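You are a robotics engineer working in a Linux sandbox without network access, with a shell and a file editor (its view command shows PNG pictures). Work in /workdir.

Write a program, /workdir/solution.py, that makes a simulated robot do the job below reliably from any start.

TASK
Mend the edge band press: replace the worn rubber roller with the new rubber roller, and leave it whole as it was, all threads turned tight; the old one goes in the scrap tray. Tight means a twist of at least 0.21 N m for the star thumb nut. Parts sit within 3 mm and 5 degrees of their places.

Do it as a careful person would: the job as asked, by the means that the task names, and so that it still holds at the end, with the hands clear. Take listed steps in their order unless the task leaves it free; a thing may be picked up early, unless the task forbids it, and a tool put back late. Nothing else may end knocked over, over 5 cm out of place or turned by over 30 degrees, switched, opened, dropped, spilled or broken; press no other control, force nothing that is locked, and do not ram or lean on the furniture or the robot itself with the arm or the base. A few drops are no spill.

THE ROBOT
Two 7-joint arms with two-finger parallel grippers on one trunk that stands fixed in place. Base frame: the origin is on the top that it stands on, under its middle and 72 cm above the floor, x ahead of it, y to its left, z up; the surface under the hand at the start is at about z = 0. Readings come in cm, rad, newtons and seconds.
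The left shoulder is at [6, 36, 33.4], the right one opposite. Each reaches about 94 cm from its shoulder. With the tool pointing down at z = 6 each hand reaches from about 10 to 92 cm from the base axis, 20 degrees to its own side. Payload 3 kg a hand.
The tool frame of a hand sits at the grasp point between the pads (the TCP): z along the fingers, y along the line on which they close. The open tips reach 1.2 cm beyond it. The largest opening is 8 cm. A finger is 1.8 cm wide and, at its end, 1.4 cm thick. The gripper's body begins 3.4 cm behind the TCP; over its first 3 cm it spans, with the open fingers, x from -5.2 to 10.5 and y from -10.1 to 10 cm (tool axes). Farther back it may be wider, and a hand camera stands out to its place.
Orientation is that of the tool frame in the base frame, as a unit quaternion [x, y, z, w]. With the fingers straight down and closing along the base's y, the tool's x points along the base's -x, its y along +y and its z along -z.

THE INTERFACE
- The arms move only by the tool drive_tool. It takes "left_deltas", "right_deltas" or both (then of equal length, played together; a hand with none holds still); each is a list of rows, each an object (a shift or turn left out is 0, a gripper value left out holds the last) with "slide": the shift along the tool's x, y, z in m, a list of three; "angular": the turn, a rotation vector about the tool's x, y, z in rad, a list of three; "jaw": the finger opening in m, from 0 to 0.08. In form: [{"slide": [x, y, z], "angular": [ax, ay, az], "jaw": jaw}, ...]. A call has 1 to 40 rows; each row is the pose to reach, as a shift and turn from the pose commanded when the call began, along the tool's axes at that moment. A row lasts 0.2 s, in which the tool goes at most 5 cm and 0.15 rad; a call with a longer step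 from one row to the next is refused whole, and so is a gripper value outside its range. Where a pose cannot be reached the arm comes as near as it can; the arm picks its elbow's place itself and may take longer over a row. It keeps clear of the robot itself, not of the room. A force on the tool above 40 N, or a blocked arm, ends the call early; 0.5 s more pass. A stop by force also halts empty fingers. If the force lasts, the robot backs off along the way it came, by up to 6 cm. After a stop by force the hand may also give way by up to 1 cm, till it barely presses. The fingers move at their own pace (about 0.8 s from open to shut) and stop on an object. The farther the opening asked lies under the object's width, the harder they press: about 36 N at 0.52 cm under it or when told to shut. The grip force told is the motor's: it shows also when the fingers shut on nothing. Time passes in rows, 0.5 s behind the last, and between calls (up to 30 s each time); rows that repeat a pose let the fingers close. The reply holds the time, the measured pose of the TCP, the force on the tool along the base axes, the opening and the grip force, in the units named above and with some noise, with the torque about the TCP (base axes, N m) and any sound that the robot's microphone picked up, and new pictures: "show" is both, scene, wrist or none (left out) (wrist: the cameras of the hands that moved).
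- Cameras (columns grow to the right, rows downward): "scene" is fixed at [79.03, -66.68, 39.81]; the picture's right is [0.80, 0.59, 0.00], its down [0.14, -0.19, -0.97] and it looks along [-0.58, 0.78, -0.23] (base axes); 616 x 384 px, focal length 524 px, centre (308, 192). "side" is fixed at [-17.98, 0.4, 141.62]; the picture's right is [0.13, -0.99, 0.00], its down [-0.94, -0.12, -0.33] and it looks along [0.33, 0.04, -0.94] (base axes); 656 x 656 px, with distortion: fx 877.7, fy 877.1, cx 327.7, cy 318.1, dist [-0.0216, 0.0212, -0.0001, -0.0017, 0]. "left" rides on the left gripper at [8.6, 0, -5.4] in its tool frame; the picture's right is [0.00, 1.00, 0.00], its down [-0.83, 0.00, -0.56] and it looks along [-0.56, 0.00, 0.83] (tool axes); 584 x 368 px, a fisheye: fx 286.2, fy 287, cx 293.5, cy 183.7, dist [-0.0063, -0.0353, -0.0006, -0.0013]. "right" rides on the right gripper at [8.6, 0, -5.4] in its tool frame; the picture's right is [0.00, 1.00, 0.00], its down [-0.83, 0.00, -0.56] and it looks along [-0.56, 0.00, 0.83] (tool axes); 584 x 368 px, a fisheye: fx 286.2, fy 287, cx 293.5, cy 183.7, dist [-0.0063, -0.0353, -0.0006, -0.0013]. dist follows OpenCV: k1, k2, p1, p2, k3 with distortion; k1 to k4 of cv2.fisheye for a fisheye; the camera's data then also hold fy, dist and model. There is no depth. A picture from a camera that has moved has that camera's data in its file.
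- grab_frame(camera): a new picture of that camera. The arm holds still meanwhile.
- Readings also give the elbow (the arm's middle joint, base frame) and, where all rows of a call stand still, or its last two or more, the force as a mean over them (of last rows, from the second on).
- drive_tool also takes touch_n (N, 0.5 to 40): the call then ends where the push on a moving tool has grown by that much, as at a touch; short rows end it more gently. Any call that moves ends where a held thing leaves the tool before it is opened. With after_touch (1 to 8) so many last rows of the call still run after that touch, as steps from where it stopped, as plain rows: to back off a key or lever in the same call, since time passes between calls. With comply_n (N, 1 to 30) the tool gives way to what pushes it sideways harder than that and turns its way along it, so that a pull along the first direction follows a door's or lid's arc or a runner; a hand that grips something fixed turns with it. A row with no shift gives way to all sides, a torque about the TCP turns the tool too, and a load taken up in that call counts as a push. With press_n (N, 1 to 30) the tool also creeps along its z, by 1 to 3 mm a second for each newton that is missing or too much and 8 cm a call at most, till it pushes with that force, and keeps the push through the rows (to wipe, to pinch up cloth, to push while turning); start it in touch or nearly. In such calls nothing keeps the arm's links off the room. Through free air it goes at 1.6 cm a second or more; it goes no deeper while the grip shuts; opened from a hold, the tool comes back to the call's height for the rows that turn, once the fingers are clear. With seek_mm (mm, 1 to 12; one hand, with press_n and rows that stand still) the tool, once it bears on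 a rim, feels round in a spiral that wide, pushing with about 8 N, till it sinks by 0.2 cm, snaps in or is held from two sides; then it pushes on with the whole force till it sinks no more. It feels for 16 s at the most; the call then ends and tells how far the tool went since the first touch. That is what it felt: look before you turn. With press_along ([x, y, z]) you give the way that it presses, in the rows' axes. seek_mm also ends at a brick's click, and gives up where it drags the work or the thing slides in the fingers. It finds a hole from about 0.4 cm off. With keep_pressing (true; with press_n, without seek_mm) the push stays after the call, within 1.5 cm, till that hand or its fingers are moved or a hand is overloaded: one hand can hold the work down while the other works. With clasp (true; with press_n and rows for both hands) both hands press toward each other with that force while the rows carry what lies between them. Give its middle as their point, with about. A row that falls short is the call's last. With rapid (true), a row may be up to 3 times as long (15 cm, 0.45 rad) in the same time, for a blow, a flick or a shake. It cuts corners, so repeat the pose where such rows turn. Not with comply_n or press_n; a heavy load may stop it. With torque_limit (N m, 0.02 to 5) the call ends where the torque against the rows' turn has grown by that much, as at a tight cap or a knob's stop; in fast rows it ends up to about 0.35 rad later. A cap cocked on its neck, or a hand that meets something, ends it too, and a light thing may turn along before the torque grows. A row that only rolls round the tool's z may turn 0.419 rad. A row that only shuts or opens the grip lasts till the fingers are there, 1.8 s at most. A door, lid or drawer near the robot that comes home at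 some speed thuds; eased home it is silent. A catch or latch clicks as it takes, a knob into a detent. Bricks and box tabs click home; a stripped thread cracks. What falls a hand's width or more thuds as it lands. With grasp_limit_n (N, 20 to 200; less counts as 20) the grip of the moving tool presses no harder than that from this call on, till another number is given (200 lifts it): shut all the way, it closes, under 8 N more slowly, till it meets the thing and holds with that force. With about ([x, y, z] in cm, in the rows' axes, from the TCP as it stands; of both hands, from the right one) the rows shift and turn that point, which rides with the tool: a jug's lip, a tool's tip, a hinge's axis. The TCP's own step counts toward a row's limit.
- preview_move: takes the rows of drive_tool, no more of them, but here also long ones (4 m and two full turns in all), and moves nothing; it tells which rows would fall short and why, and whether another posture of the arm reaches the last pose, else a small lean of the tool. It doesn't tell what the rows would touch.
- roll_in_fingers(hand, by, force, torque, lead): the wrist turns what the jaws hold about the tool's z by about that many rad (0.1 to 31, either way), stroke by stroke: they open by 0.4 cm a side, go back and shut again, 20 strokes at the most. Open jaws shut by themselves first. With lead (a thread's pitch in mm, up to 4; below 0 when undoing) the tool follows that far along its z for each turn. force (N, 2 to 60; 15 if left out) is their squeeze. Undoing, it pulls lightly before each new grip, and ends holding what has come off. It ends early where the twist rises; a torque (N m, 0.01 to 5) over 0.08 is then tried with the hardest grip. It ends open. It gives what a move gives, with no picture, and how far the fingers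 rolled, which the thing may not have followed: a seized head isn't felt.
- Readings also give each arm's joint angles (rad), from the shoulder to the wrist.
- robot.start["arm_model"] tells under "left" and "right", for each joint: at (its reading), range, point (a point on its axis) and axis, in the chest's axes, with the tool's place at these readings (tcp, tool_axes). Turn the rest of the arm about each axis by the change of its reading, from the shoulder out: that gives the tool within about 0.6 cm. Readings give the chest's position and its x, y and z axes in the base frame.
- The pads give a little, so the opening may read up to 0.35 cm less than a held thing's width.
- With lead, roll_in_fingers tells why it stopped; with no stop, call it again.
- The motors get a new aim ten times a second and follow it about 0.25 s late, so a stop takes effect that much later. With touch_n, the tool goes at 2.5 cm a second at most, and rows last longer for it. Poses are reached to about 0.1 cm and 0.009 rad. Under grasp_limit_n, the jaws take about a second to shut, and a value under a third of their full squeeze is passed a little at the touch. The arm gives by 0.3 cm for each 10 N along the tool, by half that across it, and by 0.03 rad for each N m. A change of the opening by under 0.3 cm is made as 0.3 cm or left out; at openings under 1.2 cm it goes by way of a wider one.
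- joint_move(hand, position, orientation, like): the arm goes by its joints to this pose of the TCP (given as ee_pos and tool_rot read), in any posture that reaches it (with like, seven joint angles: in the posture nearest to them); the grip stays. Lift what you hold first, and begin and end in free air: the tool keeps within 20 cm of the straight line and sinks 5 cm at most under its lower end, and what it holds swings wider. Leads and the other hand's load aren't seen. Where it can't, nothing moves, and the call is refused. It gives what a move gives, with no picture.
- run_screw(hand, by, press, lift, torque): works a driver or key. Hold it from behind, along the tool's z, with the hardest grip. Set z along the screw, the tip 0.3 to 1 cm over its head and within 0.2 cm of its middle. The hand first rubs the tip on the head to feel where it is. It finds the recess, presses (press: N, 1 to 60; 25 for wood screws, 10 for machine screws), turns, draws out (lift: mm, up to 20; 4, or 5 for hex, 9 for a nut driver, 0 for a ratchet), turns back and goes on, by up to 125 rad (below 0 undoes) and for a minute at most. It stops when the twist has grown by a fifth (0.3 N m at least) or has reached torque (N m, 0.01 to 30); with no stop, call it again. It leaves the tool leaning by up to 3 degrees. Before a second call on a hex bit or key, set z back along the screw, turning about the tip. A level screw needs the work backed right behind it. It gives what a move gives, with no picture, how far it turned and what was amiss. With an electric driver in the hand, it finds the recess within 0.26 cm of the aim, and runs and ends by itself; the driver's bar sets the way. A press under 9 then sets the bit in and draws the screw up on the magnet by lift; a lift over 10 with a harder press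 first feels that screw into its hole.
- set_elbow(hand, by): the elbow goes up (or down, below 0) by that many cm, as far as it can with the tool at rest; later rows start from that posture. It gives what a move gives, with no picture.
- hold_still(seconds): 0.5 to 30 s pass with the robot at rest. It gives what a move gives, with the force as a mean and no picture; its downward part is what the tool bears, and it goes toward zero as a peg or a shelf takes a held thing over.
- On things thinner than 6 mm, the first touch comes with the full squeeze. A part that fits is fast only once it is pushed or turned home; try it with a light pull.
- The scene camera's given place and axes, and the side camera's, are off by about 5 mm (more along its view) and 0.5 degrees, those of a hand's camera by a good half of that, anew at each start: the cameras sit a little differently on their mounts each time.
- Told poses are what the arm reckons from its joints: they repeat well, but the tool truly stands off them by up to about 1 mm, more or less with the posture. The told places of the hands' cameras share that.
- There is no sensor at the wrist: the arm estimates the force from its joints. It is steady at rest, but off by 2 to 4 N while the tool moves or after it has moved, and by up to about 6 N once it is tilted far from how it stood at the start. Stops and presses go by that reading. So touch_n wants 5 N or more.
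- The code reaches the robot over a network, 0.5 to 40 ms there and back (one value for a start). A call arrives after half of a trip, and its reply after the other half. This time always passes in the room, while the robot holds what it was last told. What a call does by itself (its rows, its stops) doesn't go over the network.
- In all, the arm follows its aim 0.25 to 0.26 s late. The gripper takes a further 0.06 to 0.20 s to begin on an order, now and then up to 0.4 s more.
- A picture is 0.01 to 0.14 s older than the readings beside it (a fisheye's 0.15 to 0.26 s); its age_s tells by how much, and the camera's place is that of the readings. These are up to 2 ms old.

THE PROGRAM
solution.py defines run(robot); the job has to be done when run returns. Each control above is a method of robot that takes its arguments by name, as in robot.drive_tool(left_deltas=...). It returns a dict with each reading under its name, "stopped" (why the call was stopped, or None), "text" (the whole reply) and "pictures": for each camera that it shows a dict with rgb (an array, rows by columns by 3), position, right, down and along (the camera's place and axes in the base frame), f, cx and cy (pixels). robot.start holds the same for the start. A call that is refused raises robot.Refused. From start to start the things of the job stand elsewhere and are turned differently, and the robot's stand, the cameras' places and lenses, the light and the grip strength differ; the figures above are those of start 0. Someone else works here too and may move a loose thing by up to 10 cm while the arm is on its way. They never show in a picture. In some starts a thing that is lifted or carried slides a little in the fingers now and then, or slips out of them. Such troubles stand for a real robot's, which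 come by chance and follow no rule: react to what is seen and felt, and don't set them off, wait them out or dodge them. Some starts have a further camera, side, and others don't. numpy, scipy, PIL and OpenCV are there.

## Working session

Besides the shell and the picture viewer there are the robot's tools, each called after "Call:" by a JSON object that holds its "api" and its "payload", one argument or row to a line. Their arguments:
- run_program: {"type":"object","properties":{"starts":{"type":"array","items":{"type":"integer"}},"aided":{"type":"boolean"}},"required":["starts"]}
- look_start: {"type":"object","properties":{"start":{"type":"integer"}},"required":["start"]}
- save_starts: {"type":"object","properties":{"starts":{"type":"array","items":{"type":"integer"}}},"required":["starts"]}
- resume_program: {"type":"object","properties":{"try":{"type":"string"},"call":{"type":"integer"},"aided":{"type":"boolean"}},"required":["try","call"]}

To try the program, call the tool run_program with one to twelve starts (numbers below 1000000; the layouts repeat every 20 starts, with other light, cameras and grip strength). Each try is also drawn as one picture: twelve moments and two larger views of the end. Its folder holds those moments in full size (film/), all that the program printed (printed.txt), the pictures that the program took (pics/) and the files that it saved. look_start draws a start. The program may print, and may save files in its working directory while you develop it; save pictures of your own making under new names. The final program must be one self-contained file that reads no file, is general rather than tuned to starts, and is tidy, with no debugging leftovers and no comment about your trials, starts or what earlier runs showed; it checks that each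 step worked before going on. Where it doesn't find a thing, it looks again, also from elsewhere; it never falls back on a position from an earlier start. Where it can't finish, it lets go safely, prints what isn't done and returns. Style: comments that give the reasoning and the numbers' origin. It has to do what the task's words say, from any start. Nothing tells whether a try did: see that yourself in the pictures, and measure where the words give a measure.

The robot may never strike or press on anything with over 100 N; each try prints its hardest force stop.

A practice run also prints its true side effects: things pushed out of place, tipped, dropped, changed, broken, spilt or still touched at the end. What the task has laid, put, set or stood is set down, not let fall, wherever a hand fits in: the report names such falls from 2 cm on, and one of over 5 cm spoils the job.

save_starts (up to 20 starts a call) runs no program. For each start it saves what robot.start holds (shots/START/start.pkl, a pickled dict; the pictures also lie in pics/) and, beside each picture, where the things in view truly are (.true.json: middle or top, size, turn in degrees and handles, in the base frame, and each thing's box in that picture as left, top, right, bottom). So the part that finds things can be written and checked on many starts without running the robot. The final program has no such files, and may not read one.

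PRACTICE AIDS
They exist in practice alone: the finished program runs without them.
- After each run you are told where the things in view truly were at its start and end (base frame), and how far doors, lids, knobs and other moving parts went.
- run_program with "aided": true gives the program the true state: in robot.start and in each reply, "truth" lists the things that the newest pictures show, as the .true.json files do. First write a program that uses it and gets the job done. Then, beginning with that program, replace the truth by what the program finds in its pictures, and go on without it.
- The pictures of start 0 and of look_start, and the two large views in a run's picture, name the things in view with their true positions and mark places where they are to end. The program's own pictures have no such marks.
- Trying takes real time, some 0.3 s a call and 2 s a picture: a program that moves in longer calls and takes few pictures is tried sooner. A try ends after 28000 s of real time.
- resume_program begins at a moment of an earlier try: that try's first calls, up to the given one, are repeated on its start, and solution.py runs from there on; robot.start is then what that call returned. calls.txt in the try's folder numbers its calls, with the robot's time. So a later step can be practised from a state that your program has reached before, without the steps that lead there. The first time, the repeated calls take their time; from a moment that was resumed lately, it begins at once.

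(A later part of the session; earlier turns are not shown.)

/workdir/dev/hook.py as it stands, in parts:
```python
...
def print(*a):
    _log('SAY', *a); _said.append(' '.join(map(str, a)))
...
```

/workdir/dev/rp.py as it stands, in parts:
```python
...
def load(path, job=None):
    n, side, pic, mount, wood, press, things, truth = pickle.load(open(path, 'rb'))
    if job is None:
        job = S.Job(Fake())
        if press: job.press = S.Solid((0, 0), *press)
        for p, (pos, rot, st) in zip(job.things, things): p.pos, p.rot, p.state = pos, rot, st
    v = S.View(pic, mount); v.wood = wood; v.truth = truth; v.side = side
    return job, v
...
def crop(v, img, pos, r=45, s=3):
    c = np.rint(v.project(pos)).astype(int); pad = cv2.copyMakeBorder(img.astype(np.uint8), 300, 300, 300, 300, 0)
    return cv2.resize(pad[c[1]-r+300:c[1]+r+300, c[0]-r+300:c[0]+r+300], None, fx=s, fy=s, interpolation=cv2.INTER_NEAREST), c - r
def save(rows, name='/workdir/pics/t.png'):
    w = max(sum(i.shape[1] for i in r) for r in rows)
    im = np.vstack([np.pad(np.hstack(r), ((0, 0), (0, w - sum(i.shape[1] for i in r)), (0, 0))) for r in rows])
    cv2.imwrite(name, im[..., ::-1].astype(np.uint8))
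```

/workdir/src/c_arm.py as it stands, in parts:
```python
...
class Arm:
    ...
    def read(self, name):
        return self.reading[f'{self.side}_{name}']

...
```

Call:
{"api": "resume_program", "payload": {
  "try": "017_start26",
  "call": 72
}}

```text
start 26: the program ran to its end; ended at 144 s after 9 calls; force stops 0; side effects: none; picture: runs/019_start26/film.png
truly, at the start (base frame, cm): steel roller middle [22.9, 23.0, 6.8], turned -90.0 degrees; steel roller middle [22.9, 13.0, 6.8], turned -90.0 degrees; new rubber roller middle [15.1, 1.4, 3.8], turned 167.0 degrees; brass collar middle [22.9, 18.0, 8.8], turned -90.0 degrees; roller yoke middle [22.9, 18.0, 9.8], turned -90.0 degrees; spacer sleeve middle [22.9, 8.2, 11.1], turned -90.0 degrees; finger guard middle [22.9, 18.0, 12.3], turned -90.0 degrees; star thumb nut middle [22.9, 27.8, 13.6], turned -90.0 degrees; star thumb nut middle [22.9, 8.2, 13.6], turned -90.0 degrees; worn rubber roller middle [22.9, 18.0, 6.2], turned -90.0 degrees; scrap top [27.2, -7.4, 2.2], turned 51.0 degrees; lid middle [76.0, 16.0, 23.6], turned 70.0 degrees; hinge leaflet middle [59.4, -4.5, 13.3], turned -90.0 degrees; press leaflet middle [59.4, 40.5, 13.3], turned -90.0 degrees; white spirit bottle middle [76.0, 16.0, 12.2], turned 70.0 degrees; press job board middle [31.9, 18.0, 1.9], turned -90.0 degrees
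truly, at the end (base frame, cm): steel roller middle [22.9, 23.0, 6.8], turned -90.0 degrees; steel roller middle [22.9, 13.0, 6.8], turned -90.0 degrees; new rubber roller middle [15.1, 1.4, 3.8], turned 167.0 degrees; brass collar middle [22.9, 18.0, 8.8], turned -90.0 degrees; roller yoke middle [22.9, 18.0, 9.8], turned -90.0 degrees; spacer sleeve middle [22.9, 8.2, 11.1], turned -90.0 degrees; finger guard middle [22.9, 18.0, 12.3], turned -90.0 degrees; star thumb nut middle [22.9, 27.8, 13.6], turned -90.0 degrees; star thumb nut middle [33.8, 0.0, 2.9], turned 122.0 degrees; worn rubber roller middle [22.9, 18.0, 6.2], turned -90.0 degrees; scrap top [27.2, -7.4, 2.2], turned 51.0 degrees; press base middle [22.4, 18.0, 7.8], turned -90.0 degrees; press job board middle [31.9, 18.0, 1.9], turned -90.0 degrees; scrap tray middle [27.2, -7.4, 3.6], turned 51.0 degrees; hinge leaflet middle [59.4, -4.5, 13.3], turned -90.0 degrees; lid middle [76.0, 16.0, 23.6], turned 70.0 degrees
[0.28 0.03 0.64 1.95 0.33 1.44 0.83] [31.83  8.01 36.  ] [22.77513286 27.80597778 14.2       ]
w1.5 coarse 17 row 6: the arm would meet the other arm; short by 2.7 cm and 0.0 rad; another posture of the arm reaches the last pose)
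[([29.4, 13.4, 36.0], -3), ([26.9, 18.8, 36.0], -6), ([24.4, 24.2, 36.0], -9), ([23.2, 26.8, 39.1], -10), ([23.2, 26.9, 45.0], -10), ([23.1, 27.1, 50.9], -10), ([23.1, 27.2, 56.9], -10), ([23.0, 27.3, 62.8], -10), ([22.8, 27.8, 61.6], -11), ([22.8, 27.8, 55.7], -11), ([22.8, 27.8, 49.8], -11), ([22.8, 27.8, 43.9], -11), ([22.8, 27.8, 37.9], -11), ([22.8, 27.8, 32.0], -11), ([22.8, 27.8, 26.1], -11), ([22.8, 27.8, 20.1], -11), ([22.8, 27.8, 14.2], -11)]
w1.5 fine 101 row 34: the arm would meet the other arm; short by 1.0 cm and 0.0 rad; no clear posture reaches the last pose from here; it does with the tool turned by [0.262, -0.052, 0.0] rad about the base axes)
w1.5 via 19 row 8: the arm would meet the other arm; short by 5.6 cm and 0.0 rad; another posture of the arm reaches the last pose)
w1.2 coarse 6 ok
w1.2 fine 33 ok
w1.2 via 8 ok
w0.8 coarse 6 ok
w0.8 fine 33 ok
w0.8 via 8 ok
```

```bash
cd /workdir; for s in 10 11 25 32; do echo == $s; grep -E -B3 -A7 "^SAY Trying" runs/017_start$s/log.txt | grep -vE " pic |^INHAND" | sed -E 's/ q \[.*\] el \[[^]]*\]//' | cut -c1-175; done | head -90; for s in 11 39; do grep -E -B2 "40 N" runs/017_start$s/log.txt | sed -E 's/ q \[.*\] el \[[^]]*\]//' | cut -c1-150; done
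```

```text
== 10
88 t213 drive r 7 T [27.94, 22.8, 15.8] yaw -75.05 z(-0.001 0.006) F [0.6, -1.1, 0.9] gap 3.06  
89 t214 drive r 2 T [27.88, 22.8, 16.4] yaw -75.05 z(-0.001 0.006) F [0.6, -0.9, 1.0] gap 3.06  
91 t218 drive r 27  [38.17, 4.65, 10.3] yaw -120.67 z(0.004 0.005) F [0.7, -0.1, 0.8] gap 2.24 the held thing left the too 
SAY Trying again, as the star nut slipped out of the fingers.
92 t219 drive r 2  [38.17, 4.66, 10.29] yaw -120.67 z(0.004 0.005) F [0.7, -0.4, 0.3] gap 4.35  
93 t220 drive r 2  [38.17, 4.66, 10.87] yaw -120.67 z(0.004 0.005) F [1.1, 0.5, -0.4] gap 4.35  
95 t228 drive r 34  [37.0, 3.02, 36.06] yaw -0.20 z(-0.427 -0.001) F [1.9, -0.4, 0.3] gap 4.35  
99 t231 drive r 9  [39.34, 4.8, 12.28] yaw -0.11 z(0.002 -0.002) F [1.0, -0.6, 1.8] gap 4.35  
103 t234 drive r 2  [38.11, 7.37, 12.26] yaw -0.11 z(0.002 -0.002) F [0.4, -1.7, 0.1] gap 4.35  
--
118 t253 drive r 1 T [37.07, 7.3, 3.79] yaw -179.77 z(-0.002 0.002) F [-0.7, -0.9, 0.9] gap 4.66  
119 t254 drive r 3 T [36.97, 7.33, 3.58] yaw -179.77 z(-0.002 0.002) F [0.3, 0.1, 0.2] gap 4.66  
120 t255 drive r 2  [36.97, 7.33, 3.58] yaw 179.77 z(-0.002 0.002) F [-0.5, 0.0, 1.4] gap 2.35  
SAY Trying again, as the fingers did not close on the star nut as they should.
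121 t257 drive r 2  [36.96, 7.33, 3.58] yaw 179.77 z(-0.002 0.002) F [-0.6, 0.0, 1.4] gap 4.35  
122 t258 drive r 6  [36.94, 7.31, 9.81] yaw 179.77 z(-0.002 0.002) F [0.2, 0.1, 0.0] gap 4.35  
124 t264 drive r 26  [36.96, 3.17, 36.02] yaw 0.16 z(-0.420 -0.004) F [0.0, -0.9, 0.5] gap 4.35  
128 t268 drive r 10  [37.9, 7.31, 12.23] yaw 0.11 z(-0.002 -0.002) F [0.5, -0.9, 0.4] gap 4.35  
132 t271 drive r 4  [38.98, 13.49, 12.3] yaw 0.11 z(-0.002 -0.002) F [-0.1, -1.4, 0.8] gap 4.35  
--
220 t393 drive r 2  [27.96, 13.03, 10.71] yaw 90.49 z(0.004 0.001) F [-0.2, -1.0, 2.5] gap 2.79  
221 t396 drive r 12 T [27.99, 13.06, 15.7] yaw 90.65 z(0.004 0.001) F [-0.6, -1.1, -0.6] gap 2.79  
223 t399 drive r 15  [40.96, 12.94, 5.99] yaw 90.16 z(0.003 0.000) F [0.8, -0.5, 1.8] gap 1.8 the held thing left the too 
SAY Trying again, as the yoke slipped out of the fingers.
224 t400 drive r 2  [40.96, 12.94, 5.99] yaw 90.16 z(0.003 0.000) F [0.6, -0.5, 1.8] gap 3.98  
225 t402 drive r 3  [40.93, 12.95, 7.73] yaw 90.16 z(0.003 0.000) F [2.1, -1.9, 1.5] gap 3.98  
227 t405 drive r 14  [36.95, 3.07, 36.02] yaw -0.25 z(-0.420 0.003) F [0.1, 0.6, 0.2] gap 3.98  
231 t409 drive r 9  [40.14, 12.97, 15.14] yaw 0.11 z(-0.006 -0.002) F [0.9, -0.6, 0.9] gap 3.98  
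235 t414 drive r 12  [40.78, 12.23, 15.12] yaw 75.46 z(0.002 -0.003) F [0.0, -0.2, 0.4] gap 3.98  
== 11
285 t514 drive r 2  [29.86, -4.79, 5.19] yaw 89.84 z(0.000 0.006) F [1.6, -1.2, -0.4] gap 4.36  
286 t515 drive r 2 T [29.81, -4.8, 5.78] yaw 89.84 z(0.000 0.003) F [1.4, -1.2, -2.9] gap 4.36  
288 t517 drive r 22  [29.56, -2.38, 10.68] yaw 87.08 z(0.000 0.003) F [1.1, -0.4, -0.9] gap 3.37 the held thing left the too 
SAY Trying again, as the new roller slipped out of the fingers.
289 t518 drive r 2  [29.56, -2.38, 10.67] yaw 87.08 z(0.000 0.003) F [1.1, -0.5, -0.7] gap 5.54  
290 t519 drive r 2  [29.58, -2.41, 11.14] yaw 87.08 z(0.000 0.003) F [1.2, -0.6, -0.9] gap 5.54  
292 t522 drive r 14  [36.87, 2.97, 36.05] yaw -0.05 z(-0.424 0.004) F [0.5, -0.2, -1.7] gap 5.54  
296 t527 drive r 10  [30.53, -2.75, 13.41] yaw -14.82 z(-0.001 -0.006) F [1.6, -0.1, -0.7] gap 5.54  
300 t532 drive r 14  [29.8, -1.51, 13.45] yaw 74.79 z(-0.001 0.002) F [1.1, -0.7, -0.4] gap 5.54  
== 25
226 t428 drive r 35 T [27.98, 13.12, 7.64] yaw 60.35 z(-0.065 -0.123) F [-1.1, 0.9, 0.9] gap 4.37 the force on the tool changed by as much as was asked; the c 
227 t428 drive r 1 T [27.98, 13.13, 7.64] yaw 60.36 z(-0.064 -0.127) F [-3.4, 0.6, 3.6] gap 4.37  
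228 t430 drive r 6 T [27.97, 13.08, 7.66] yaw 60.26 z(0.070 0.117) F [-2.7, 3.7, 4.1] gap 4.37  
SAY Trying again, as the worn roller sticks.
229 t431 drive r 16 T [27.97, 13.08, 7.66] yaw 60.16 z(0.071 0.117) F [-0.2, 2.9, 1.3] gap 4.37 the force on the tool changed by as much as was asked; the c 
230 t432 drive r 35 T [27.97, 13.08, 7.66] yaw 60.26 z(0.070 0.117) F [0.2, 2.4, 1.5] gap 4.37 the force on the tool changed by as much as was asked; the c 
231 t433 drive r 1 T [27.97, 13.08, 7.66] yaw 60.42 z(0.070 0.117) F [-1.4, 3.6, 3.7] gap 4.37  
232 t434 drive r 3 T [28.0, 13.13, 7.65] yaw 59.90 z(0.029 0.049) F [-0.7, 4.3, 2.2] gap 4.37  
233 t435 drive r 16 T [28.0, 13.12, 7.69] yaw 60.16 z(0.026 0.050) F [-1.0, 4.2, 0.4] gap 4.37 the force on the tool changed by as much as was asked; the c 
234 t436 drive r 35 T [27.99, 13.13, 7.66] yaw 60.16 z(0.026 0.047) F [0.1, 2.8, -0.1] gap 4.37 the force on the tool changed by as much as was asked; the c 
235 t437 drive r 1 T [27.99, 13.14, 7.66] yaw 60.15 z(0.029 0.045) F [0.1, 6.0, -0.5] gap 4.37  
== 32
107 t255 drive r 2  [27.96, 12.98, 13.09] yaw 90.00 z(0.004 0.004) F [-0.8, 1.8, 0.9] gap 5.13  
108 t257 drive r 6 T [27.91, 12.92, 15.41] yaw 90.00 z(0.004 0.001) F [-1.5, 1.5, -2.1] gap 5.13  
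110 t262 drive r 20  [47.97, 12.96, 3.95] yaw 90.00 z(-0.003 0.006) F [-1.5, 1.4, -1.8] gap 4.15 the held thing left the too 
SAY Trying again, as the finger guard slipped out of the fingers.
111 t263 drive r 2  [47.98, 12.96, 3.95] yaw 90.00 z(-0.003 0.006) F [-1.5, 1.5, -1.6] gap 6.45  
112 t264 drive r 2  [48.0, 12.94, 5.45] yaw 90.16 z(-0.003 0.006) F [-0.4, 1.8, -1.2] gap 6.45  
114 t267 drive r 14  [36.87, 3.15, 36.01] yaw -0.02 z(-0.424 0.002) F [-2.3, 0.7, -1.0] gap 6.45  
118 t272 drive r 10  [47.18, 12.81, 15.06] yaw -0.23 z(-0.000 -0.006) F [-0.9, 0.4, 0.3] gap 6.45  
122 t276 drive r 12  [47.8, 12.23, 15.11] yaw 74.89 z(0.000 0.000) F [-1.5, 0.8, -0.7] gap 6.45  
107 t246 drive r 6 T [27.95, 12.86, 15.41] yaw 90.00 z(0.003 0.003) F [0.0, -0.9, -2.7] gap 5.15  
109 t251 drive r 20  [47.81, 13.04, 4.04] yaw 90.00 z(0.003 0.003) F [0.0, 0.1, -1.4] gap 5.15  
110 t253 drive r 5 T [47.86, 13.05, 3.07] yaw 90.00 z(0.000 0.003) F [1.1, -1.0, -1.8] gap 5.15 the force on the tool passed its limit at 40 N (the re
198 t388 drive r 15  [40.8, 13.1, 5.84] yaw 90.16 z(0.000 -0.000) F [1.2, 1.2, -2.5] gap 2.77  
199 t389 drive r 3  [40.9, 13.11, 4.31] yaw 90.16 z(0.000 -0.000) F [-1.1, 2.5, -2.3] gap 2.77  
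200 t390 drive r 6 T [40.89, 13.13, 2.98] yaw 90.16 z(0.000 -0.000) F [-1.7, 0.5, -0.7] gap 2.77 the force on the tool passed its limit at 40 N (the r
--
324 t582 drive r 25 T [27.92, 13.12, 13.64] yaw 109.79 z(-0.001 -0.002) F [0.8, 1.9, 0.6] gap 4.24 the force on the tool changed by as much as was ask
325 t583 drive r 33 T [27.9, 13.09, 13.58] yaw 109.79 z(-0.001 -0.002) F [0.6, 2.0, -1.8] gap 4.24 the force on the tool changed by as much as was ask
326 t594 drive r 2  [27.91, 13.08, 7.54] yaw 109.70 z(-0.003 -0.000) F [-2.8, 1.9, -0.3] gap 4.24 the force on the tool passed its limit at 40 N (the 
```

```bash
cd /workdir; grep -h "^INHAND" runs/017_start*/log.txt | python -c "
import sys,re
for l in sys.stdin:
    v=[float(x) for x in re.search(r'\[(.*)\]',l).group(1).split()]; t=float(l.split()[-1])
    if max(map(abs,v))>0.3 or t>2: print(l.strip())
"; grep -h "^LOWER" runs/017_start*/log.txt | awk '{print $2,$3,$4}' | sed -E 's/\[.*//' | sort | uniq -c; grep -h -A1 "^SEEK" runs/017_start*/log.txt | grep LOWER | cut -c1-18 | sort | uniq -c; grep -h "^LOWER yoke" runs/017_start*/log.txt; grep -hE "rolled|roll_" runs/017_start2/log.txt | sed -E 's/ q \[.*\] el \[[^]]*\]//' | cut -c1-260
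```

```text
INHAND release yoke [-0.   -0.02 -0.38] tilt 1
INHAND release worn roller [ 0.43  0.02 -0.06] tilt 1
INHAND release new roller [0.26 0.02 0.03] tilt 20
INHAND release spacer sleeve [ 0.23  0.01 -0.33] tilt 11
INHAND release new roller [-0.16 -0.06  0.02] tilt 90
INHAND release new roller [-0.07 -0.01 -0.06] tilt 175
INHAND release yoke [ 0.04 -0.04  0.31] tilt 0
INHAND release worn roller [ 0.06  0.03 -0.02] tilt 5
INHAND release new roller [ 0.18 -0.    0.  ] tilt 180
     10 brass collar True
     10 finger guard True
     10 new roller True
     20 spacer sleeve True
     20 star nut True
     10 yoke True 
      2 LOWER new roller T
      8 LOWER spacer sleev
      7 LOWER star nut Tru
LOWER yoke True [ 0.01 -0.01 -0.02]
LOWER yoke True [-0.02  0.03  0.04]
LOWER yoke True [-0.04  0.05 -0.18]
LOWER yoke True [-0.02  0.05  0.03]
LOWER yoke True [-0.01 -0.01  0.02]
LOWER yoke True [-0.05 -0.01  0.1 ]
LOWER yoke True [-0.01  0.01  0.02]
LOWER yoke True [ 0.02 -0.04  0.04]
LOWER yoke True [ 0.   -0.02 -0.01]
LOWER yoke True [ 0.07  0.02 -0.05]
477 t868 roll_ r 0  [27.89, 22.84, 14.23] yaw 110.36 z(-0.004 0.008) F [-0.7, -2.2, 1.4] gap 4.76 ('the twist at the wrist rose to the torque asked for', 4.957) 
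478 t881 roll_ r 0  [27.87, 22.9, 14.22] yaw 109.95 z(-0.004 0.008) F [0.3, -0.3, 0.9] gap 4.76 ('the twist at the wrist rose to the torque asked for', 0.0) 
515 t1008 roll_ r 0  [27.93, 3.21, 14.05] yaw 85.87 z(-0.003 -0.008) F [0.2, -0.6, 0.9] gap 4.68 ('the twist at the wrist rose to the torque asked for', 5.166) 
516 t1021 roll_ r 0  [27.93, 3.24, 14.02] yaw 84.32 z(-0.000 -0.008) F [0.5, -0.5, 2.9] gap 4.76 ('the twist at the wrist rose to the torque asked for', 0.017) 
```

```bash
cd /workdir; grep -E "^(EXAM|INHAND release) new" runs/017_start7/log.txt runs/017_start39/log.txt | cut -c6-190; cat > /tmp/t1.py <<'E'
import sys; sys.path.insert(0,'dev')
from rp import *
import re
rows=[]
for s in (7,39,2):
    log=open(f'runs/017_start{s}/log.txt').read().split('\n'); row=[]
    for i,l in enumerate(log):
        if l.startswith('EXAM new'):
            ns=[int(x.split()[0]) for x in log[max(0,i-5):i] if ' pic ' in x]
            t=eval(re.search(r"'TRUE', (\[.*?\])",l).group(1))
            for n in ns:
                try: job,v=load(f'runs/017_start{s}/v{n:04d}.pkl')
                except: continue
                row.append(crop(v,v.picture['rgb'],np.array(t),55,2)[0])
    rows.append(row[:6])
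save(rows)
E
python /tmp/t1.py
```

```text
017_start7/log.txt:EXAM new roller True askew [ 15.14 -18.29   2.2 ] lean 90 yaw 5.04 ('TRUE', [15.2, -18.4, 2.2], 90, 94.0, 'err', array([-0.06,  0.11, -0.  ]))
017_start7/log.txt:INHAND release new roller [-0.16 -0.06  0.02] tilt 90
017_start7/log.txt:EXAM new roller True askew [ 40.85 -12.9    4.  ] lean 90 yaw 0.34 ('TRUE', [41.0, -13.0, 3.9], 90, 90.0, 'err', array([-0.15,  0.1 ,  0.1 ]))
017_start7/log.txt:INHAND release new roller [-0.07 -0.01 -0.06] tilt 175
017_start7/log.txt:EXAM new roller True level [ 40.79 -12.93   3.8 ] lean 0 yaw 1.55 ('TRUE', [40.9, -13.0, 3.8], 180, -106.0, 'err', array([-0.11,  0.07, -0.  ]))
017_start7/log.txt:EXAM new roller True level [ 40.78 -12.89   3.8 ] lean 0 yaw -1.31 ('TRUE', [40.8, -13.0, 3.8], 180, -106.0, 'err', array([-0.02,  0.11, -0.  ]))
017_start7/log.txt:INHAND release new roller [ 0.18 -0.    0.  ] tilt 180
017_start39/log.txt:EXAM new roller True askew [ 15.9  -12.61   2.2 ] lean 90 yaw -2.93 ('TRUE', [15.9, -12.2, 2.1], 90, -92.0, 'err', array([ 0.  , -0.41,  0.1 ]))
017_start39/log.txt:INHAND release new roller [0.26 0.02 0.03] tilt 20
017_start39/log.txt:EXAM new roller True level [38.62 -4.88  3.8 ] lean 0 yaw -0.16 ('TRUE', [38.6, -4.9, 3.8], 0, -76.0, 'err', array([ 0.02,  0.02, -0.  ]))
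017_start39/log.txt:EXAM new roller True level [38.6  -4.85  3.8 ] lean 0 yaw 1.21 ('TRUE', [38.6, -4.9, 3.8], 0, -76.0, 'err', array([-0.  ,  0.05, -0.  ]))
017_start39/log.txt:INHAND release new roller [ 0.1  -0.06 -0.  ] tilt 0
```

View /workdir/pics/t.png

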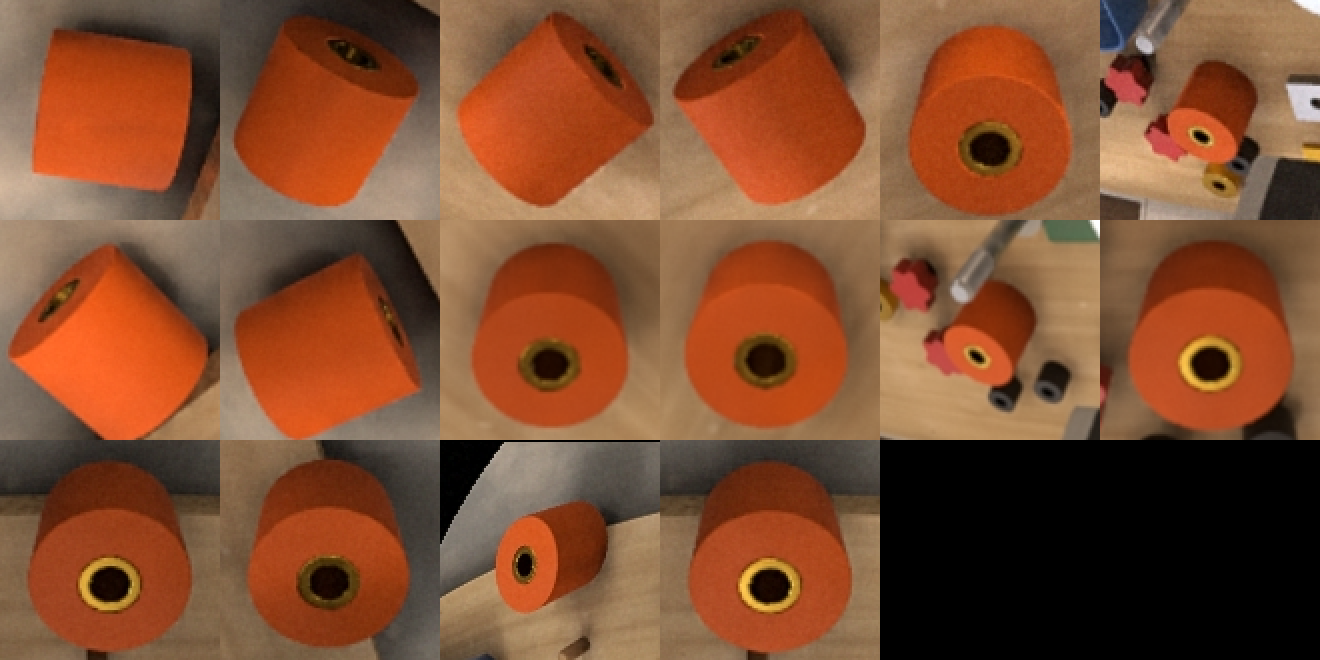

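```bash
cd /workdir; n=$(grep -n "^STEP.*scrap" runs/017_start25/log.txt | cut -d: -f1); sed -n "$n,+62p" runs/017_start25/log.txt | grep -vE " pic " | sed -E 's/ q \[.*\] el \[[^]]*\]//; s/the force on the tool changed.*/TOUCH/' | cut -c1-130
```

```text
STEP 185 t365 scrap worn roller
187 t368 drive r 12  [37.03, 3.0, 36.01] yaw 0.02 z(-0.420 -0.002) F [-0.4, -0.4, 1.4] gap 4.32  
191 t374 drive r 17  [56.03, -35.97, 53.92] yaw 0.11 z(-0.002 -0.000) F [-0.7, 0.7, 1.3] gap 4.32  
192 t377 joint r 0  [55.98, -35.97, 53.98] yaw 0.11 z(0.004 0.000) F [-1.1, 1.0, 2.9] gap 4.32 (None, None) 
193 t380 joint l 0  [41.42, 0.67, 54.03] yaw -45.13 z(-0.000 0.004) F [-0.4, -0.5, -1.2] gap 7.99 (None, None) 
195 t384 drive l 17  [29.49, -19.26, 14.61] yaw 0.34 z(0.002 0.000) F [1.8, 2.3, -0.9] gap 7.99  
199 t389 drive l 12  [29.36, -19.32, 14.57] yaw -74.89 z(-0.001 -0.004) F [-1.6, 0.2, 0.0] gap 7.99  
BEST 0.99 level
EXAM scrap tray True level [ 29.   -18.94   3.55] lean 0 yaw -0.57 ('TRUE', [28.9, -19.0, 3.6], 0, -90.0, 'err', array([ 0.1 ,  0.
203 t397 drive l 26  [56.09, 36.04, 53.92] yaw 0.11 z(-0.002 0.002) F [0.9, -0.1, 1.9] gap 7.99  
204 t398 joint l 0  [55.99, 36.0, 54.04] yaw -0.00 z(0.000 0.004) F [0.0, -0.6, 1.6] gap 7.99 (None, None) 
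205 t401 joint r 0  [41.41, -0.74, 53.97] yaw 45.03 z(0.002 0.001) F [0.0, 0.5, 1.7] gap 4.32 (None, None) 
206 t403 drive r 2  [41.31, -0.66, 53.98] yaw 45.03 z(0.002 0.001) F [0.1, -0.3, 1.7] gap 5.91  
208 t407 drive r 17  [27.98, 13.06, 12.2] yaw 59.75 z(-0.006 -0.001) F [0.2, 0.5, 1.4] gap 5.91  
209 t409 drive r 9 T [27.97, 13.04, 8.19] yaw 60.10 z(0.001 -0.002) F [-0.2, 0.1, 2.5] gap 5.91  
210 t410 drive r 1 T [27.98, 13.03, 7.83] yaw 60.10 z(0.001 -0.002) F [-0.5, 0.8, 2.8] gap 5.91  
211 t411 drive r 2 T [28.06, 13.09, 7.62] yaw 60.10 z(0.001 -0.002) F [-1.1, 0.6, 2.6] gap 5.91  
212 t413 drive r 2  [28.02, 13.11, 7.64] yaw 60.26 z(0.004 -0.002) F [-2.4, 3.2, 1.7] gap 4.37  
213 t414 drive r 16 T [28.02, 13.11, 7.66] yaw 60.10 z(0.003 -0.001) F [-0.9, 1.5, 2.6] gap 4.37 TOUCH
214 t415 drive r 35 T [28.02, 13.11, 7.66] yaw 60.10 z(0.003 -0.001) F [-0.8, 1.5, 1.8] gap 4.37 TOUCH
215 t416 drive r 1 T [28.02, 13.11, 7.66] yaw 60.26 z(0.001 -0.002) F [-2.3, 2.7, 1.8] gap 4.37  
216 t417 drive r 3 T [28.03, 13.14, 7.65] yaw 59.81 z(-0.045 -0.081) F [-1.2, 5.1, 1.0] gap 4.37  
217 t418 drive r 16 T [28.04, 13.15, 7.73] yaw 59.81 z(-0.045 -0.081) F [-1.0, 1.1, 1.5] gap 4.37 TOUCH
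218 t419 drive r 35 T [28.04, 13.14, 7.84] yaw 59.81 z(-0.045 -0.081) F [-0.1, 1.9, 0.0] gap 4.37 TOUCH
219 t420 drive r 1 T [28.04, 13.12, 7.82] yaw 59.90 z(-0.045 -0.079) F [-0.2, 4.9, 1.8] gap 4.37  
220 t421 drive r 4 T [28.0, 13.1, 7.74] yaw 60.47 z(0.045 0.077) F [-2.1, 3.3, 1.0] gap 4.37  
221 t422 drive r 16 T [28.0, 13.1, 7.7] yaw 60.37 z(0.046 0.075) F [0.4, 2.0, 0.3] gap 4.37 TOUCH
222 t423 drive r 35 T [27.97, 13.09, 7.69] yaw 60.46 z(0.047 0.074) F [0.2, 1.6, -0.3] gap 4.37 TOUCH
223 t424 drive r 1 T [27.97, 13.09, 7.68] yaw 60.46 z(0.048 0.076) F [-1.2, 3.0, 2.9] gap 4.37  
224 t426 drive r 5 T [27.98, 13.13, 7.64] yaw 60.35 z(-0.065 -0.123) F [-1.5, 3.5, 0.7] gap 4.37  
225 t427 drive r 16 T [27.98, 13.12, 7.64] yaw 60.35 z(-0.065 -0.123) F [-2.7, 2.6, 0.7] gap 4.37 TOUCH
226 t428 drive r 35 T [27.98, 13.12, 7.64] yaw 60.35 z(-0.065 -0.123) F [-1.1, 0.9, 0.9] gap 4.37 TOUCH
227 t428 drive r 1 T [27.98, 13.13, 7.64] yaw 60.36 z(-0.064 -0.127) F [-3.4, 0.6, 3.6] gap 4.37  
228 t430 drive r 6 T [27.97, 13.08, 7.66] yaw 60.26 z(0.070 0.117) F [-2.7, 3.7, 4.1] gap 4.37  
SAY Trying again, as the worn roller sticks.
229 t431 drive r 16 T [27.97, 13.08, 7.66] yaw 60.16 z(0.071 0.117) F [-0.2, 2.9, 1.3] gap 4.37 TOUCH
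230 t432 drive r 35 T [27.97, 13.08, 7.66] yaw 60.26 z(0.070 0.117) F [0.2, 2.4, 1.5] gap 4.37 TOUCH
231 t433 drive r 1 T [27.97, 13.08, 7.66] yaw 60.42 z(0.070 0.117) F [-1.4, 3.6, 3.7] gap 4.37  
232 t434 drive r 3 T [28.0, 13.13, 7.65] yaw 59.90 z(0.029 0.049) F [-0.7, 4.3, 2.2] gap 4.37  
233 t435 drive r 16 T [28.0, 13.12, 7.69] yaw 60.16 z(0.026 0.050) F [-1.0, 4.2, 0.4] gap 4.37 TOUCH
234 t436 drive r 35 T [27.99, 13.13, 7.66] yaw 60.16 z(0.026 0.047) F [0.1, 2.8, -0.1] gap 4.37 TOUCH
235 t437 drive r 1 T [27.99, 13.14, 7.66] yaw 60.15 z(0.029 0.045) F [0.1, 6.0, -0.5] gap 4.37  
236 t438 drive r 4 T [27.97, 13.08, 7.67] yaw 60.23 z(0.111 0.189) F [-1.1, 4.2, 3.6] gap 4.37  
237 t439 drive r 16 T [27.97, 13.08, 7.67] yaw 60.13 z(0.111 0.189) F [-0.2, 1.9, 1.5] gap 4.37 TOUCH
238 t440 drive r 35 T [27.97, 13.08, 7.67] yaw 60.21 z(0.114 0.188) F [0.7, 1.5, 1.8] gap 4.37 TOUCH
239 t441 drive r 1 T [27.97, 13.08, 7.67] yaw 60.37 z(0.114 0.188) F [-1.0, 2.9, 3.9] gap 4.37  
240 t443 drive r 5 T [27.99, 13.11, 7.64] yaw 60.10 z(0.002 0.001) F [-1.6, 5.4, 3.7] gap 4.37  
241 t444 drive r 16 T [27.99, 13.11, 7.69] yaw 60.00 z(-0.002 -0.001) F [-0.6, 3.4, 2.1] gap 4.37 TOUCH
242 t445 drive r 35 T [28.0, 13.1, 7.66] yaw 60.00 z(-0.004 0.002) F [0.3, 3.0, 1.0] gap 4.37 TOUCH
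243 t446 drive r 1 T [28.0, 13.11, 7.66] yaw 60.16 z(-0.002 -0.001) F [-0.2, 5.2, 2.6] gap 4.37  
244 t447 drive r 6 T [27.96, 13.07, 7.67] yaw 60.08 z(0.141 0.235) F [0.1, 3.5, 3.9] gap 4.37  
245 t448 drive r 22 T [27.96, 13.08, 7.67] yaw 59.94 z(0.140 0.236) F [1.0, 1.7, 1.0] gap 4.37 TOUCH
246 t450 drive r 33 T [27.96, 13.08, 7.66] yaw 60.08 z(0.141 0.235) F [1.0, 1.5, 1.4] gap 4.37 TOUCH
INHAND release worn roller [ 0.43  0.02 -0.06] tilt 1
248 t451 drive r 2  [28.04, 12.98, 7.64] yaw 60.05 z(0.148 0.241) F [-0.6, 0.9, 1.1] gap 5.59  
249 t452 drive r 5  [28.04, 13.03, 12.33] yaw 60.05 z(0.148 0.241) F [0.2, 0.0, 0.3] gap 5.59  
250 t453 drive r 2  [28.03, 13.03, 12.31] yaw 60.05 z(0.148 0.241) F [0.2, 0.0, 0.3] gap 5.59  
251 t454 drive r 2  [28.03, 13.04, 12.31] yaw 60.05 z(0.148 0.241) F [0.1, 0.0, 0.3] gap 5.59  
253 t457 drive r 11  [37.09, 3.05, 36.03] yaw -0.16 z(-0.425 0.004) F [-0.8, 0.6, 1.8] gap 5.59  
```

```bash
cd /workdir; for f in runs/017_start{2,7,8,10,11,23,24,25,32,39} runs/016_start{0,1,13,17}; do echo $f; awk '/^STEP.*scrap/{on=1} on&&/gap 4\.3[0-9]/&&/ r /&&/, 7\.[0-9]*\]/{c=1} c&&c<=3&&/drive/{print; c++} c>3{exit}' $f/log.txt | sed -E 's/ q \[.*\] el \[[^]]*\]//; s/the force on the tool changed.*/TOUCH/' | cut -c1-120; done; sed -n '/^251 /,+32p' runs/017_start25/log.txt | grep -v " pic " | sed -E 's/ q \[.*\] el \[[^]]*\]//; s/the force on the tool changed.*/TOUCH/' | cut -c1-140 | tail -14
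```

```text
runs/017_start2
213 t405 drive r 2  [27.93, 12.98, 7.6] yaw 69.80 z(-0.001 0.002) F [0.9, -0.7, 1.8] gap 4.32  
214 t409 drive r 16 T [27.95, 12.97, 14.54] yaw 69.80 z(-0.001 0.002) F [1.7, 0.2, -0.4] gap 4.32  
216 t414 drive r 24  [46.59, -6.93, 6.03] yaw 69.80 z(-0.001 0.002) F [0.8, -0.4, -0.6] gap 4.32  
runs/017_start7
runs/017_start8
217 t412 drive r 2  [27.81, 12.9, 7.63] yaw 70.05 z(0.005 0.003) F [0.5, -0.3, 0.1] gap 4.31  
218 t416 drive r 16 T [27.78, 12.93, 14.51] yaw 70.05 z(0.000 0.000) F [0.1, -1.0, -1.3] gap 4.31  
220 t422 drive r 26  [43.47, -11.94, 6.15] yaw 70.05 z(0.005 0.003) F [-0.1, 0.8, -0.3] gap 4.31  
runs/017_start10
296 t500 drive r 2  [27.97, 13.04, 7.57] yaw 60.00 z(0.002 -0.003) F [-0.4, -2.2, 0.4] gap 4.39  
297 t504 drive r 16 T [27.91, 13.04, 14.5] yaw 60.00 z(0.002 -0.003) F [0.2, -0.4, -1.1] gap 4.39  
299 t510 drive r 28  [38.1, -13.89, 6.06] yaw 50.05 z(0.001 0.003) F [0.1, -0.8, -1.7] gap 4.39  
runs/017_start11
214 t409 drive r 2  [27.88, 12.9, 7.6] yaw 59.75 z(-0.002 -0.004) F [0.3, -0.3, -0.9] gap 4.39  
215 t413 drive r 16 T [27.93, 12.85, 14.53] yaw 59.75 z(-0.003 -0.002) F [0.8, -1.1, -1.9] gap 4.39  
217 t419 drive r 25  [45.4, -10.09, 6.01] yaw 59.75 z(-0.005 -0.003) F [0.9, -0.8, -1.9] gap 4.39  
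runs/017_start23
213 t410 drive r 2  [22.96, 17.98, 7.66] yaw 60.00 z(0.000 0.000) F [1.6, 0.4, 2.4] gap 4.37  
214 t414 drive r 16 T [22.93, 17.97, 14.5] yaw 60.00 z(-0.001 0.002) F [0.6, 0.1, -1.3] gap 4.37  
216 t420 drive r 26  [40.54, -7.01, 6.34] yaw 60.26 z(0.007 -0.008) F [0.4, -0.4, 2.3] gap 4.37  
runs/017_start24
214 t407 drive r 2  [27.91, 8.07, 7.58] yaw 60.00 z(0.004 0.005) F [-0.5, -0.6, -0.6] gap 4.39  
215 t411 drive r 16 T [27.9, 8.01, 14.43] yaw 60.00 z(0.004 0.005) F [0.1, 0.0, -1.9] gap 4.39  
217 t417 drive r 27  [40.56, -19.82, 6.04] yaw 60.00 z(0.001 0.003) F [-1.6, 0.9, -2.1] gap 4.39  
runs/017_start25
212 t413 drive r 2  [28.02, 13.11, 7.64] yaw 60.26 z(0.004 -0.002) F [-2.4, 3.2, 1.7] gap 4.37  
213 t414 drive r 16 T [28.02, 13.11, 7.66] yaw 60.10 z(0.003 -0.001) F [-0.9, 1.5, 2.6] gap 4.37 TOUCH
214 t415 drive r 35 T [28.02, 13.11, 7.66] yaw 60.10 z(0.003 -0.001) F [-0.8, 1.5, 1.8] gap 4.37 TOUCH
215 t416 drive r 1 T [28.02, 13.11, 7.66] yaw 60.26 z(0.001 -0.002) F [-2.3, 2.7, 1.8] gap 4.37  
216 t417 drive r 3 T [28.03, 13.14, 7.65] yaw 59.81 z(-0.045 -0.081) F [-1.2, 5.1, 1.0] gap 4.37  
217 t418 drive r 16 T [28.04, 13.15, 7.73] yaw 59.81 z(-0.045 -0.081) F [-1.0, 1.1, 1.5] gap 4.37 TOUCH
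218 t419 drive r 35 T [28.04, 13.14, 7.84] yaw 59.81 z(-0.045 -0.081) F [-0.1, 1.9, 0.0] gap 4.37 TOUCH
219 t420 drive r 1 T [28.04, 13.12, 7.82] yaw 59.90 z(-0.045 -0.079) F [-0.2, 4.9, 1.8] gap 4.37  
220 t421 drive r 4 T [28.0, 13.1, 7.74] yaw 60.47 z(0.045 0.077) F [-2.1, 3.3, 1.0] gap 4.37  
221 t422 drive r 16 T [28.0, 13.1, 7.7] yaw 60.37 z(0.046 0.075) F [0.4, 2.0, 0.3] gap 4.37 TOUCH
222 t423 drive r 35 T [27.97, 13.09, 7.69] yaw 60.46 z(0.047 0.074) F [0.2, 1.6, -0.3] gap 4.37 TOUCH
223 t424 drive r 1 T [27.97, 13.09, 7.68] yaw 60.46 z(0.048 0.076) F [-1.2, 3.0, 2.9] gap 4.37  
224 t426 drive r 5 T [27.98, 13.13, 7.64] yaw 60.35 z(-0.065 -0.123) F [-1.5, 3.5, 0.7] gap 4.37  
225 t427 drive r 16 T [27.98, 13.12, 7.64] yaw 60.35 z(-0.065 -0.123) F [-2.7, 2.6, 0.7] gap 4.37 TOUCH
226 t428 drive r 35 T [27.98, 13.12, 7.64] yaw 60.35 z(-0.065 -0.123) F [-1.1, 0.9, 0.9] gap 4.37 TOUCH
227 t428 drive r 1 T [27.98, 13.13, 7.64] yaw 60.36 z(-0.064 -0.127) F [-3.4, 0.6, 3.6] gap 4.37  
228 t430 drive r 6 T [27.97, 13.08, 7.66] yaw 60.26 z(0.070 0.117) F [-2.7, 3.7, 4.1] gap 4.37  
229 t431 drive r 16 T [27.97, 13.08, 7.66] yaw 60.16 z(0.071 0.117) F [-0.2, 2.9, 1.3] gap 4.37 TOUCH
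230 t432 drive r 35 T [27.97, 13.08, 7.66] yaw 60.26 z(0.070 0.117) F [0.2, 2.4, 1.5] gap 4.37 TOUCH
231 t433 drive r 1 T [27.97, 13.08, 7.66] yaw 60.42 z(0.070 0.117) F [-1.4, 3.6, 3.7] gap 4.37  
232 t434 drive r 3 T [28.0, 13.13, 7.65] yaw 59.90 z(0.029 0.049) F [-0.7, 4.3, 2.2] gap 4.37  
233 t435 drive r 16 T [28.0, 13.12, 7.69] yaw 60.16 z(0.026 0.050) F [-1.0, 4.2, 0.4] gap 4.37 TOUCH
234 t436 drive r 35 T [27.99, 13.13, 7.66] yaw 60.16 z(0.026 0.047) F [0.1, 2.8, -0.1] gap 4.37 TOUCH
235 t437 drive r 1 T [27.99, 13.14, 7.66] yaw 60.15 z(0.029 0.045) F [0.1, 6.0, -0.5] gap 4.37  
236 t438 drive r 4 T [27.97, 13.08, 7.67] yaw 60.23 z(0.111 0.189) F [-1.1, 4.2, 3.6] gap 4.37  
237 t439 drive r 16 T [27.97, 13.08, 7.67] yaw 60.13 z(0.111 0.189) F [-0.2, 1.9, 1.5] gap 4.37 TOUCH
238 t440 drive r 35 T [27.97, 13.08, 7.67] yaw 60.21 z(0.114 0.188) F [0.7, 1.5, 1.8] gap 4.37 TOUCH
239 t441 drive r 1 T [27.97, 13.08, 7.67] yaw 60.37 z(0.114 0.188) F [-1.0, 2.9, 3.9] gap 4.37  
240 t443 drive r 5 T [27.99, 13.11, 7.64] yaw 60.10 z(0.002 0.001) F [-1.6, 5.4, 3.7] gap 4.37  
241 t444 drive r 16 T [27.99, 13.11, 7.69] yaw 60.00 z(-0.002 -0.001) F [-0.6, 3.4, 2.1] gap 4.37 TOUCH
242 t445 drive r 35 T [28.0, 13.1, 7.66] yaw 60.00 z(-0.004 0.002) F [0.3, 3.0, 1.0] gap 4.37 TOUCH
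243 t446 drive r 1 T [28.0, 13.11, 7.66] yaw 60.16 z(-0.002 -0.001) F [-0.2, 5.2, 2.6] gap 4.37  
244 t447 drive r 6 T [27.96, 13.07, 7.67] yaw 60.08 z(0.141 0.235) F [0.1, 3.5, 3.9] gap 4.37  
245 t448 drive r 22 T [27.96, 13.08, 7.67] yaw 59.94 z(0.140 0.236) F [1.0, 1.7, 1.0] gap 4.37 TOUCH
246 t450 drive r 33 T [27.96, 13.08, 7.66] yaw 60.08 z(0.141 0.235) F [1.0, 1.5, 1.4] gap 4.37 TOUCH
248 t451 drive r 2  [28.04, 12.98, 7.64] yaw 60.05 z(0.148 0.241) F [-0.6, 0.9, 1.1] gap 5.59  
249 t452 drive r 5  [28.04, 13.03, 12.33] yaw 60.05 z(0.148 0.241) F [0.2, 0.0, 0.3] gap 5.59  
runs/017_start32
237 t445 drive r 2  [27.96, 13.01, 7.59] yaw 59.90 z(0.002 0.001) F [-1.9, 0.6, -1.0] gap 4.38  
238 t449 drive r 16 T [27.97, 13.07, 14.57] yaw 59.90 z(-0.001 0.002) F [-2.0, 0.1, -2.1] gap 4.38  
240 t454 drive r 24  [48.0, -6.03, 6.08] yaw 59.90 z(-0.001 0.002) F [-1.9, 1.7, -1.6] gap 4.38  
runs/017_start39
249 t468 drive r 2  [27.87, 13.07, 7.56] yaw 59.75 z(0.001 -0.006) F [-0.3, -0.3, 0.0] gap 4.39  
250 t472 drive r 16 T [27.9, 13.1, 14.47] yaw 59.75 z(0.001 -0.006) F [-0.9, 2.1, -1.6] gap 4.39  
252 t478 drive r 26  [46.42, -11.96, 5.97] yaw 59.84 z(-0.002 -0.004) F [1.1, 1.5, -2.5] gap 4.39  
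runs/016_start0
232 t450 drive r 2  [22.93, 7.96, 7.59] yaw 59.84 z(-0.004 -0.005) F [-0.8, -1.2, 3.3] gap 4.37  
233 t452 drive r 16 T [22.93, 7.92, 10.42] yaw 59.84 z(-0.004 -0.005) F [0.3, 1.4, 0.1] gap 4.37 TOUCH
234 t455 drive r 21 T [22.93, 7.92, 12.49] yaw 59.84 z(-0.004 -0.005) F [1.2, 0.5, -1.2] gap 4.37 TOUCH
runs/016_start1
224 t435 drive r 2  [22.82, 17.92, 7.55] yaw 70.30 z(0.002 0.001) F [-0.6, 0.7, -1.7] gap 4.32  
225 t439 drive r 16 T [22.83, 17.89, 14.53] yaw 70.21 z(0.002 0.001) F [-0.2, -0.1, -4.1] gap 4.32  
227 t445 drive r 28  [35.83, -11.14, 5.93] yaw 79.45 z(-0.003 -0.003) F [0.2, 0.8, -2.2] gap 4.32  
runs/016_start13
232 t434 drive r 25 T [27.91, 22.89, 7.55] yaw 120.10 z(-0.005 -0.004) F [-1.2, -1.4, 0.9] gap 4.36 TOUCH
233 t435 drive r 2  [27.91, 22.89, 7.55] yaw 120.10 z(-0.005 -0.004) F [-1.1, -0.8, 0.3] gap 5.96  
234 t436 drive r 5  [27.92, 22.9, 12.15] yaw 120.10 z(-0.005 -0.004) F [-0.4, -0.4, -1.0] gap 5.96  
runs/016_start17
209 t410 drive r 2  [27.88, 3.03, 7.55] yaw 60.16 z(-0.002 0.003) F [0.5, -0.5, 1.6] gap 4.37  
210 t413 drive r 16 T [27.86, 3.01, 14.54] yaw 60.16 z(-0.002 0.003) F [-0.3, 1.0, -2.1] gap 4.37  
212 t419 drive r 26  [45.15, -21.83, 6.05] yaw 29.80 z(0.003 -0.003) F [0.2, 0.2, 0.9] gap 4.37  
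276 t497 drive r 2  [27.47, 13.96, 15.86] yaw 134.97 z(0.002 -0.001) F [-0.4, 0.7, 1.6] gap 5.89  
278 t498 drive r 4  [27.94, 13.06, 12.16] yaw 119.90 z(-0.004 0.000) F [-0.4, 1.4, 2.3] gap 5.89  
279 t501 drive r 8 T [28.04, 13.05, 8.18] yaw 120.00 z(-0.004 0.000) F [-0.2, 0.7, 2.4] gap 5.89  
280 t501 drive r 1 T [28.02, 13.05, 7.9] yaw 120.00 z(0.008 -0.002) F [-0.8, 1.1, 2.5] gap 5.89  
281 t502 drive r 3 T [27.96, 13.06, 7.64] yaw 120.00 z(-0.004 0.000) F [0.0, 1.5, 2.1] gap 5.89  
282 t504 drive r 2  [27.95, 13.07, 7.62] yaw 120.00 z(-0.004 0.000) F [0.3, 1.4, 2.1] gap 4.37  
283 t507 drive r 16 T [27.93, 13.04, 14.48] yaw 120.00 z(-0.004 0.000) F [0.2, -0.2, -1.0] gap 4.37  
285 t514 drive r 28  [42.14, -13.87, 6.14] yaw 119.90 z(-0.001 0.005) F [-0.1, 0.4, 1.3] gap 4.37  
286 t515 drive r 5 T [42.13, -13.85, 5.22] yaw 119.90 z(-0.002 0.004) F [-0.7, 0.2, 2.8] gap 4.37 TOUCH
INHAND release worn roller [-0.01  0.05  0.  ] tilt 0
288 t517 drive r 2  [42.13, -13.85, 5.21] yaw 119.90 z(-0.002 0.004) F [-0.4, 0.0, 1.9] gap 5.89  
289 t518 drive r 4  [42.15, -13.83, 8.51] yaw 119.90 z(-0.002 0.004) F [-0.2, 0.4, -0.3] gap 5.89  
291 t523 drive r 19  [55.93, -35.98, 54.07] yaw 0.23 z(0.006 0.000) F [-1.4, 0.5, 1.0] gap 5.89  
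292 t524 joint r 0  [55.96, -35.99, 54.01] yaw 0.34 z(0.006 0.000) F [-0.5, -0.1, 2.3] gap 5.89 (None, None) 
```

```bash
cd /workdir; for s in 7 39; do echo == $s; awk '/^STEP.*take_off/{exit} {print}' runs/017_start$s/log.txt | grep -E "drive . 2  .*gap 4\.[0-9]|^INHAND|drive . . T.*changed" | sed -E 's/ F .*gap/ gap/; s/ q \[.*//' | cut -c1-120; done
```

```text
== 7
50 t70 drive l 2  [15.12, -18.32, 2.26] yaw 4.99 z(-0.417 -0.032) gap 4.23
54 t78 drive l 5 T [40.84, -12.94, 4.05] yaw -0.02 z(-0.420 0.002) gap 4.23
INHAND release new roller [-0.16 -0.06  0.02] tilt 90
76 t112 drive r 2  [40.82, -12.88, 3.97] yaw 0.82 z(-0.769 -0.010) gap 4.23
80 t122 drive r 6 T [40.79, -12.81, 3.88] yaw 149.75 z(-0.494 0.288) gap 4.23
INHAND release new roller [-0.07 -0.01 -0.06] tilt 175
== 39
54 t68 drive l 2  [15.88, -12.62, 2.18] yaw -3.33 z(0.338 -0.016) gap 4.22
58 t77 drive l 5 T [37.94, -4.92, 4.24] yaw 0.19 z(-0.768 -0.007) gap 4.22
INHAND release new roller [0.26 0.02 0.03] tilt 20
```

```bash
cd /workdir; grep -E "^(EXAM|BEST|INHAND|SAY|STEP)" runs/017_start10/log.txt | sed -n 6,26p | cut -c1-170; cat > /tmp/t1.py <<'E'
import sys; sys.path.insert(0,'dev')
from rp import *
rows=[[]]
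for f in sorted(glob.glob('runs/017_start10/v01[0-7]*.pkl')):
    job,v=load(f)
    if v.eye[2]>30: continue
    t=[t for t in v.truth if t['name']=='star thumb nut' and t['centre'][1]>1 and t['centre'][2]<6]
    if t:
        if len(rows[-1])==6: rows.append([])
        rows[-1].append(crop(v,v.picture['rgb'],np.array(t[0]['centre']),55,2)[0]); print(f[-8:],t[0]['centre'],t[0]['tilt'],t[0]['yaw'])
save(rows)
E
python /tmp/t1.py
```

```text
INHAND release star nut [-0.01  0.06 -0.05] tilt 0
STEP 67 t134 take_off star nut
SAY Trying again, as the star nut slipped out of the fingers.
BEST 0.92 level
EXAM star nut True level [37.    7.29  2.85] lean 0 yaw -3.43 ('TRUE', [36.9, 7.2, 2.9], 0, 140.0, 'err', array([ 0.1 ,  0.09, -0.05]))
EXAM star nut True level [36.98  7.33  2.85] lean 0 yaw -8.84 ('TRUE', [36.9, 7.2, 2.9], 0, 140.0, 'err', array([ 0.08,  0.13, -0.05]))
SAY Trying again, as the fingers did not close on the star nut as they should.
BEST 0.9 level
EXAM star nut True level [38.01 13.48  2.85] lean 0 yaw -1.17 ('TRUE', [37.9, 13.4, 2.9], 0, 139.0, 'err', array([ 0.11,  0.08, -0.05]))
EXAM star nut True level [37.95 13.48  2.85] lean 0 yaw 2.18 ('TRUE', [37.9, 13.4, 2.9], 0, 139.0, 'err', array([ 0.05,  0.08, -0.05]))
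INHAND release star nut [-0.08  0.01 -0.06] tilt 0
STEP 156 t298 take_off finger guard
INHAND release finger guard [ 0.07  0.03 -0.01] tilt 0
STEP 174 t326 take_off spacer sleeve
INHAND release spacer sleeve [ 0.09 -0.03 -0.02] tilt 0
STEP 192 t352 take_off spacer sleeve
INHAND release spacer sleeve [ 0.03  0.04 -0.05] tilt 0
STEP 209 t379 take_off yoke
SAY Trying again, as the yoke slipped out of the fingers.
BEST 1.0 level
EXAM yoke True level [40.87 13.05  2.2 ] lean 0 yaw 0.09 ('TRUE', [40.8, 13.0, 2.2], 0, -90.0, 'err', array([ 0.07,  0.05, -0.  ]))
0101.pkl [36.9, 7.2, 2.9] 0 140.0
0105.pkl [36.9, 7.2, 2.9] 0 140.0
0109.pkl [36.9, 7.2, 2.9] 0 140.0
0113.pkl [36.9, 7.2, 2.9] 0 140.0
0130.pkl [37.9, 13.4, 2.9] 0 139.0
0134.pkl [37.9, 13.4, 2.9] 0 139.0
0138.pkl [37.9, 13.4, 2.9] 0 139.0
0142.pkl [37.9, 13.4, 2.9] 0 139.0
```

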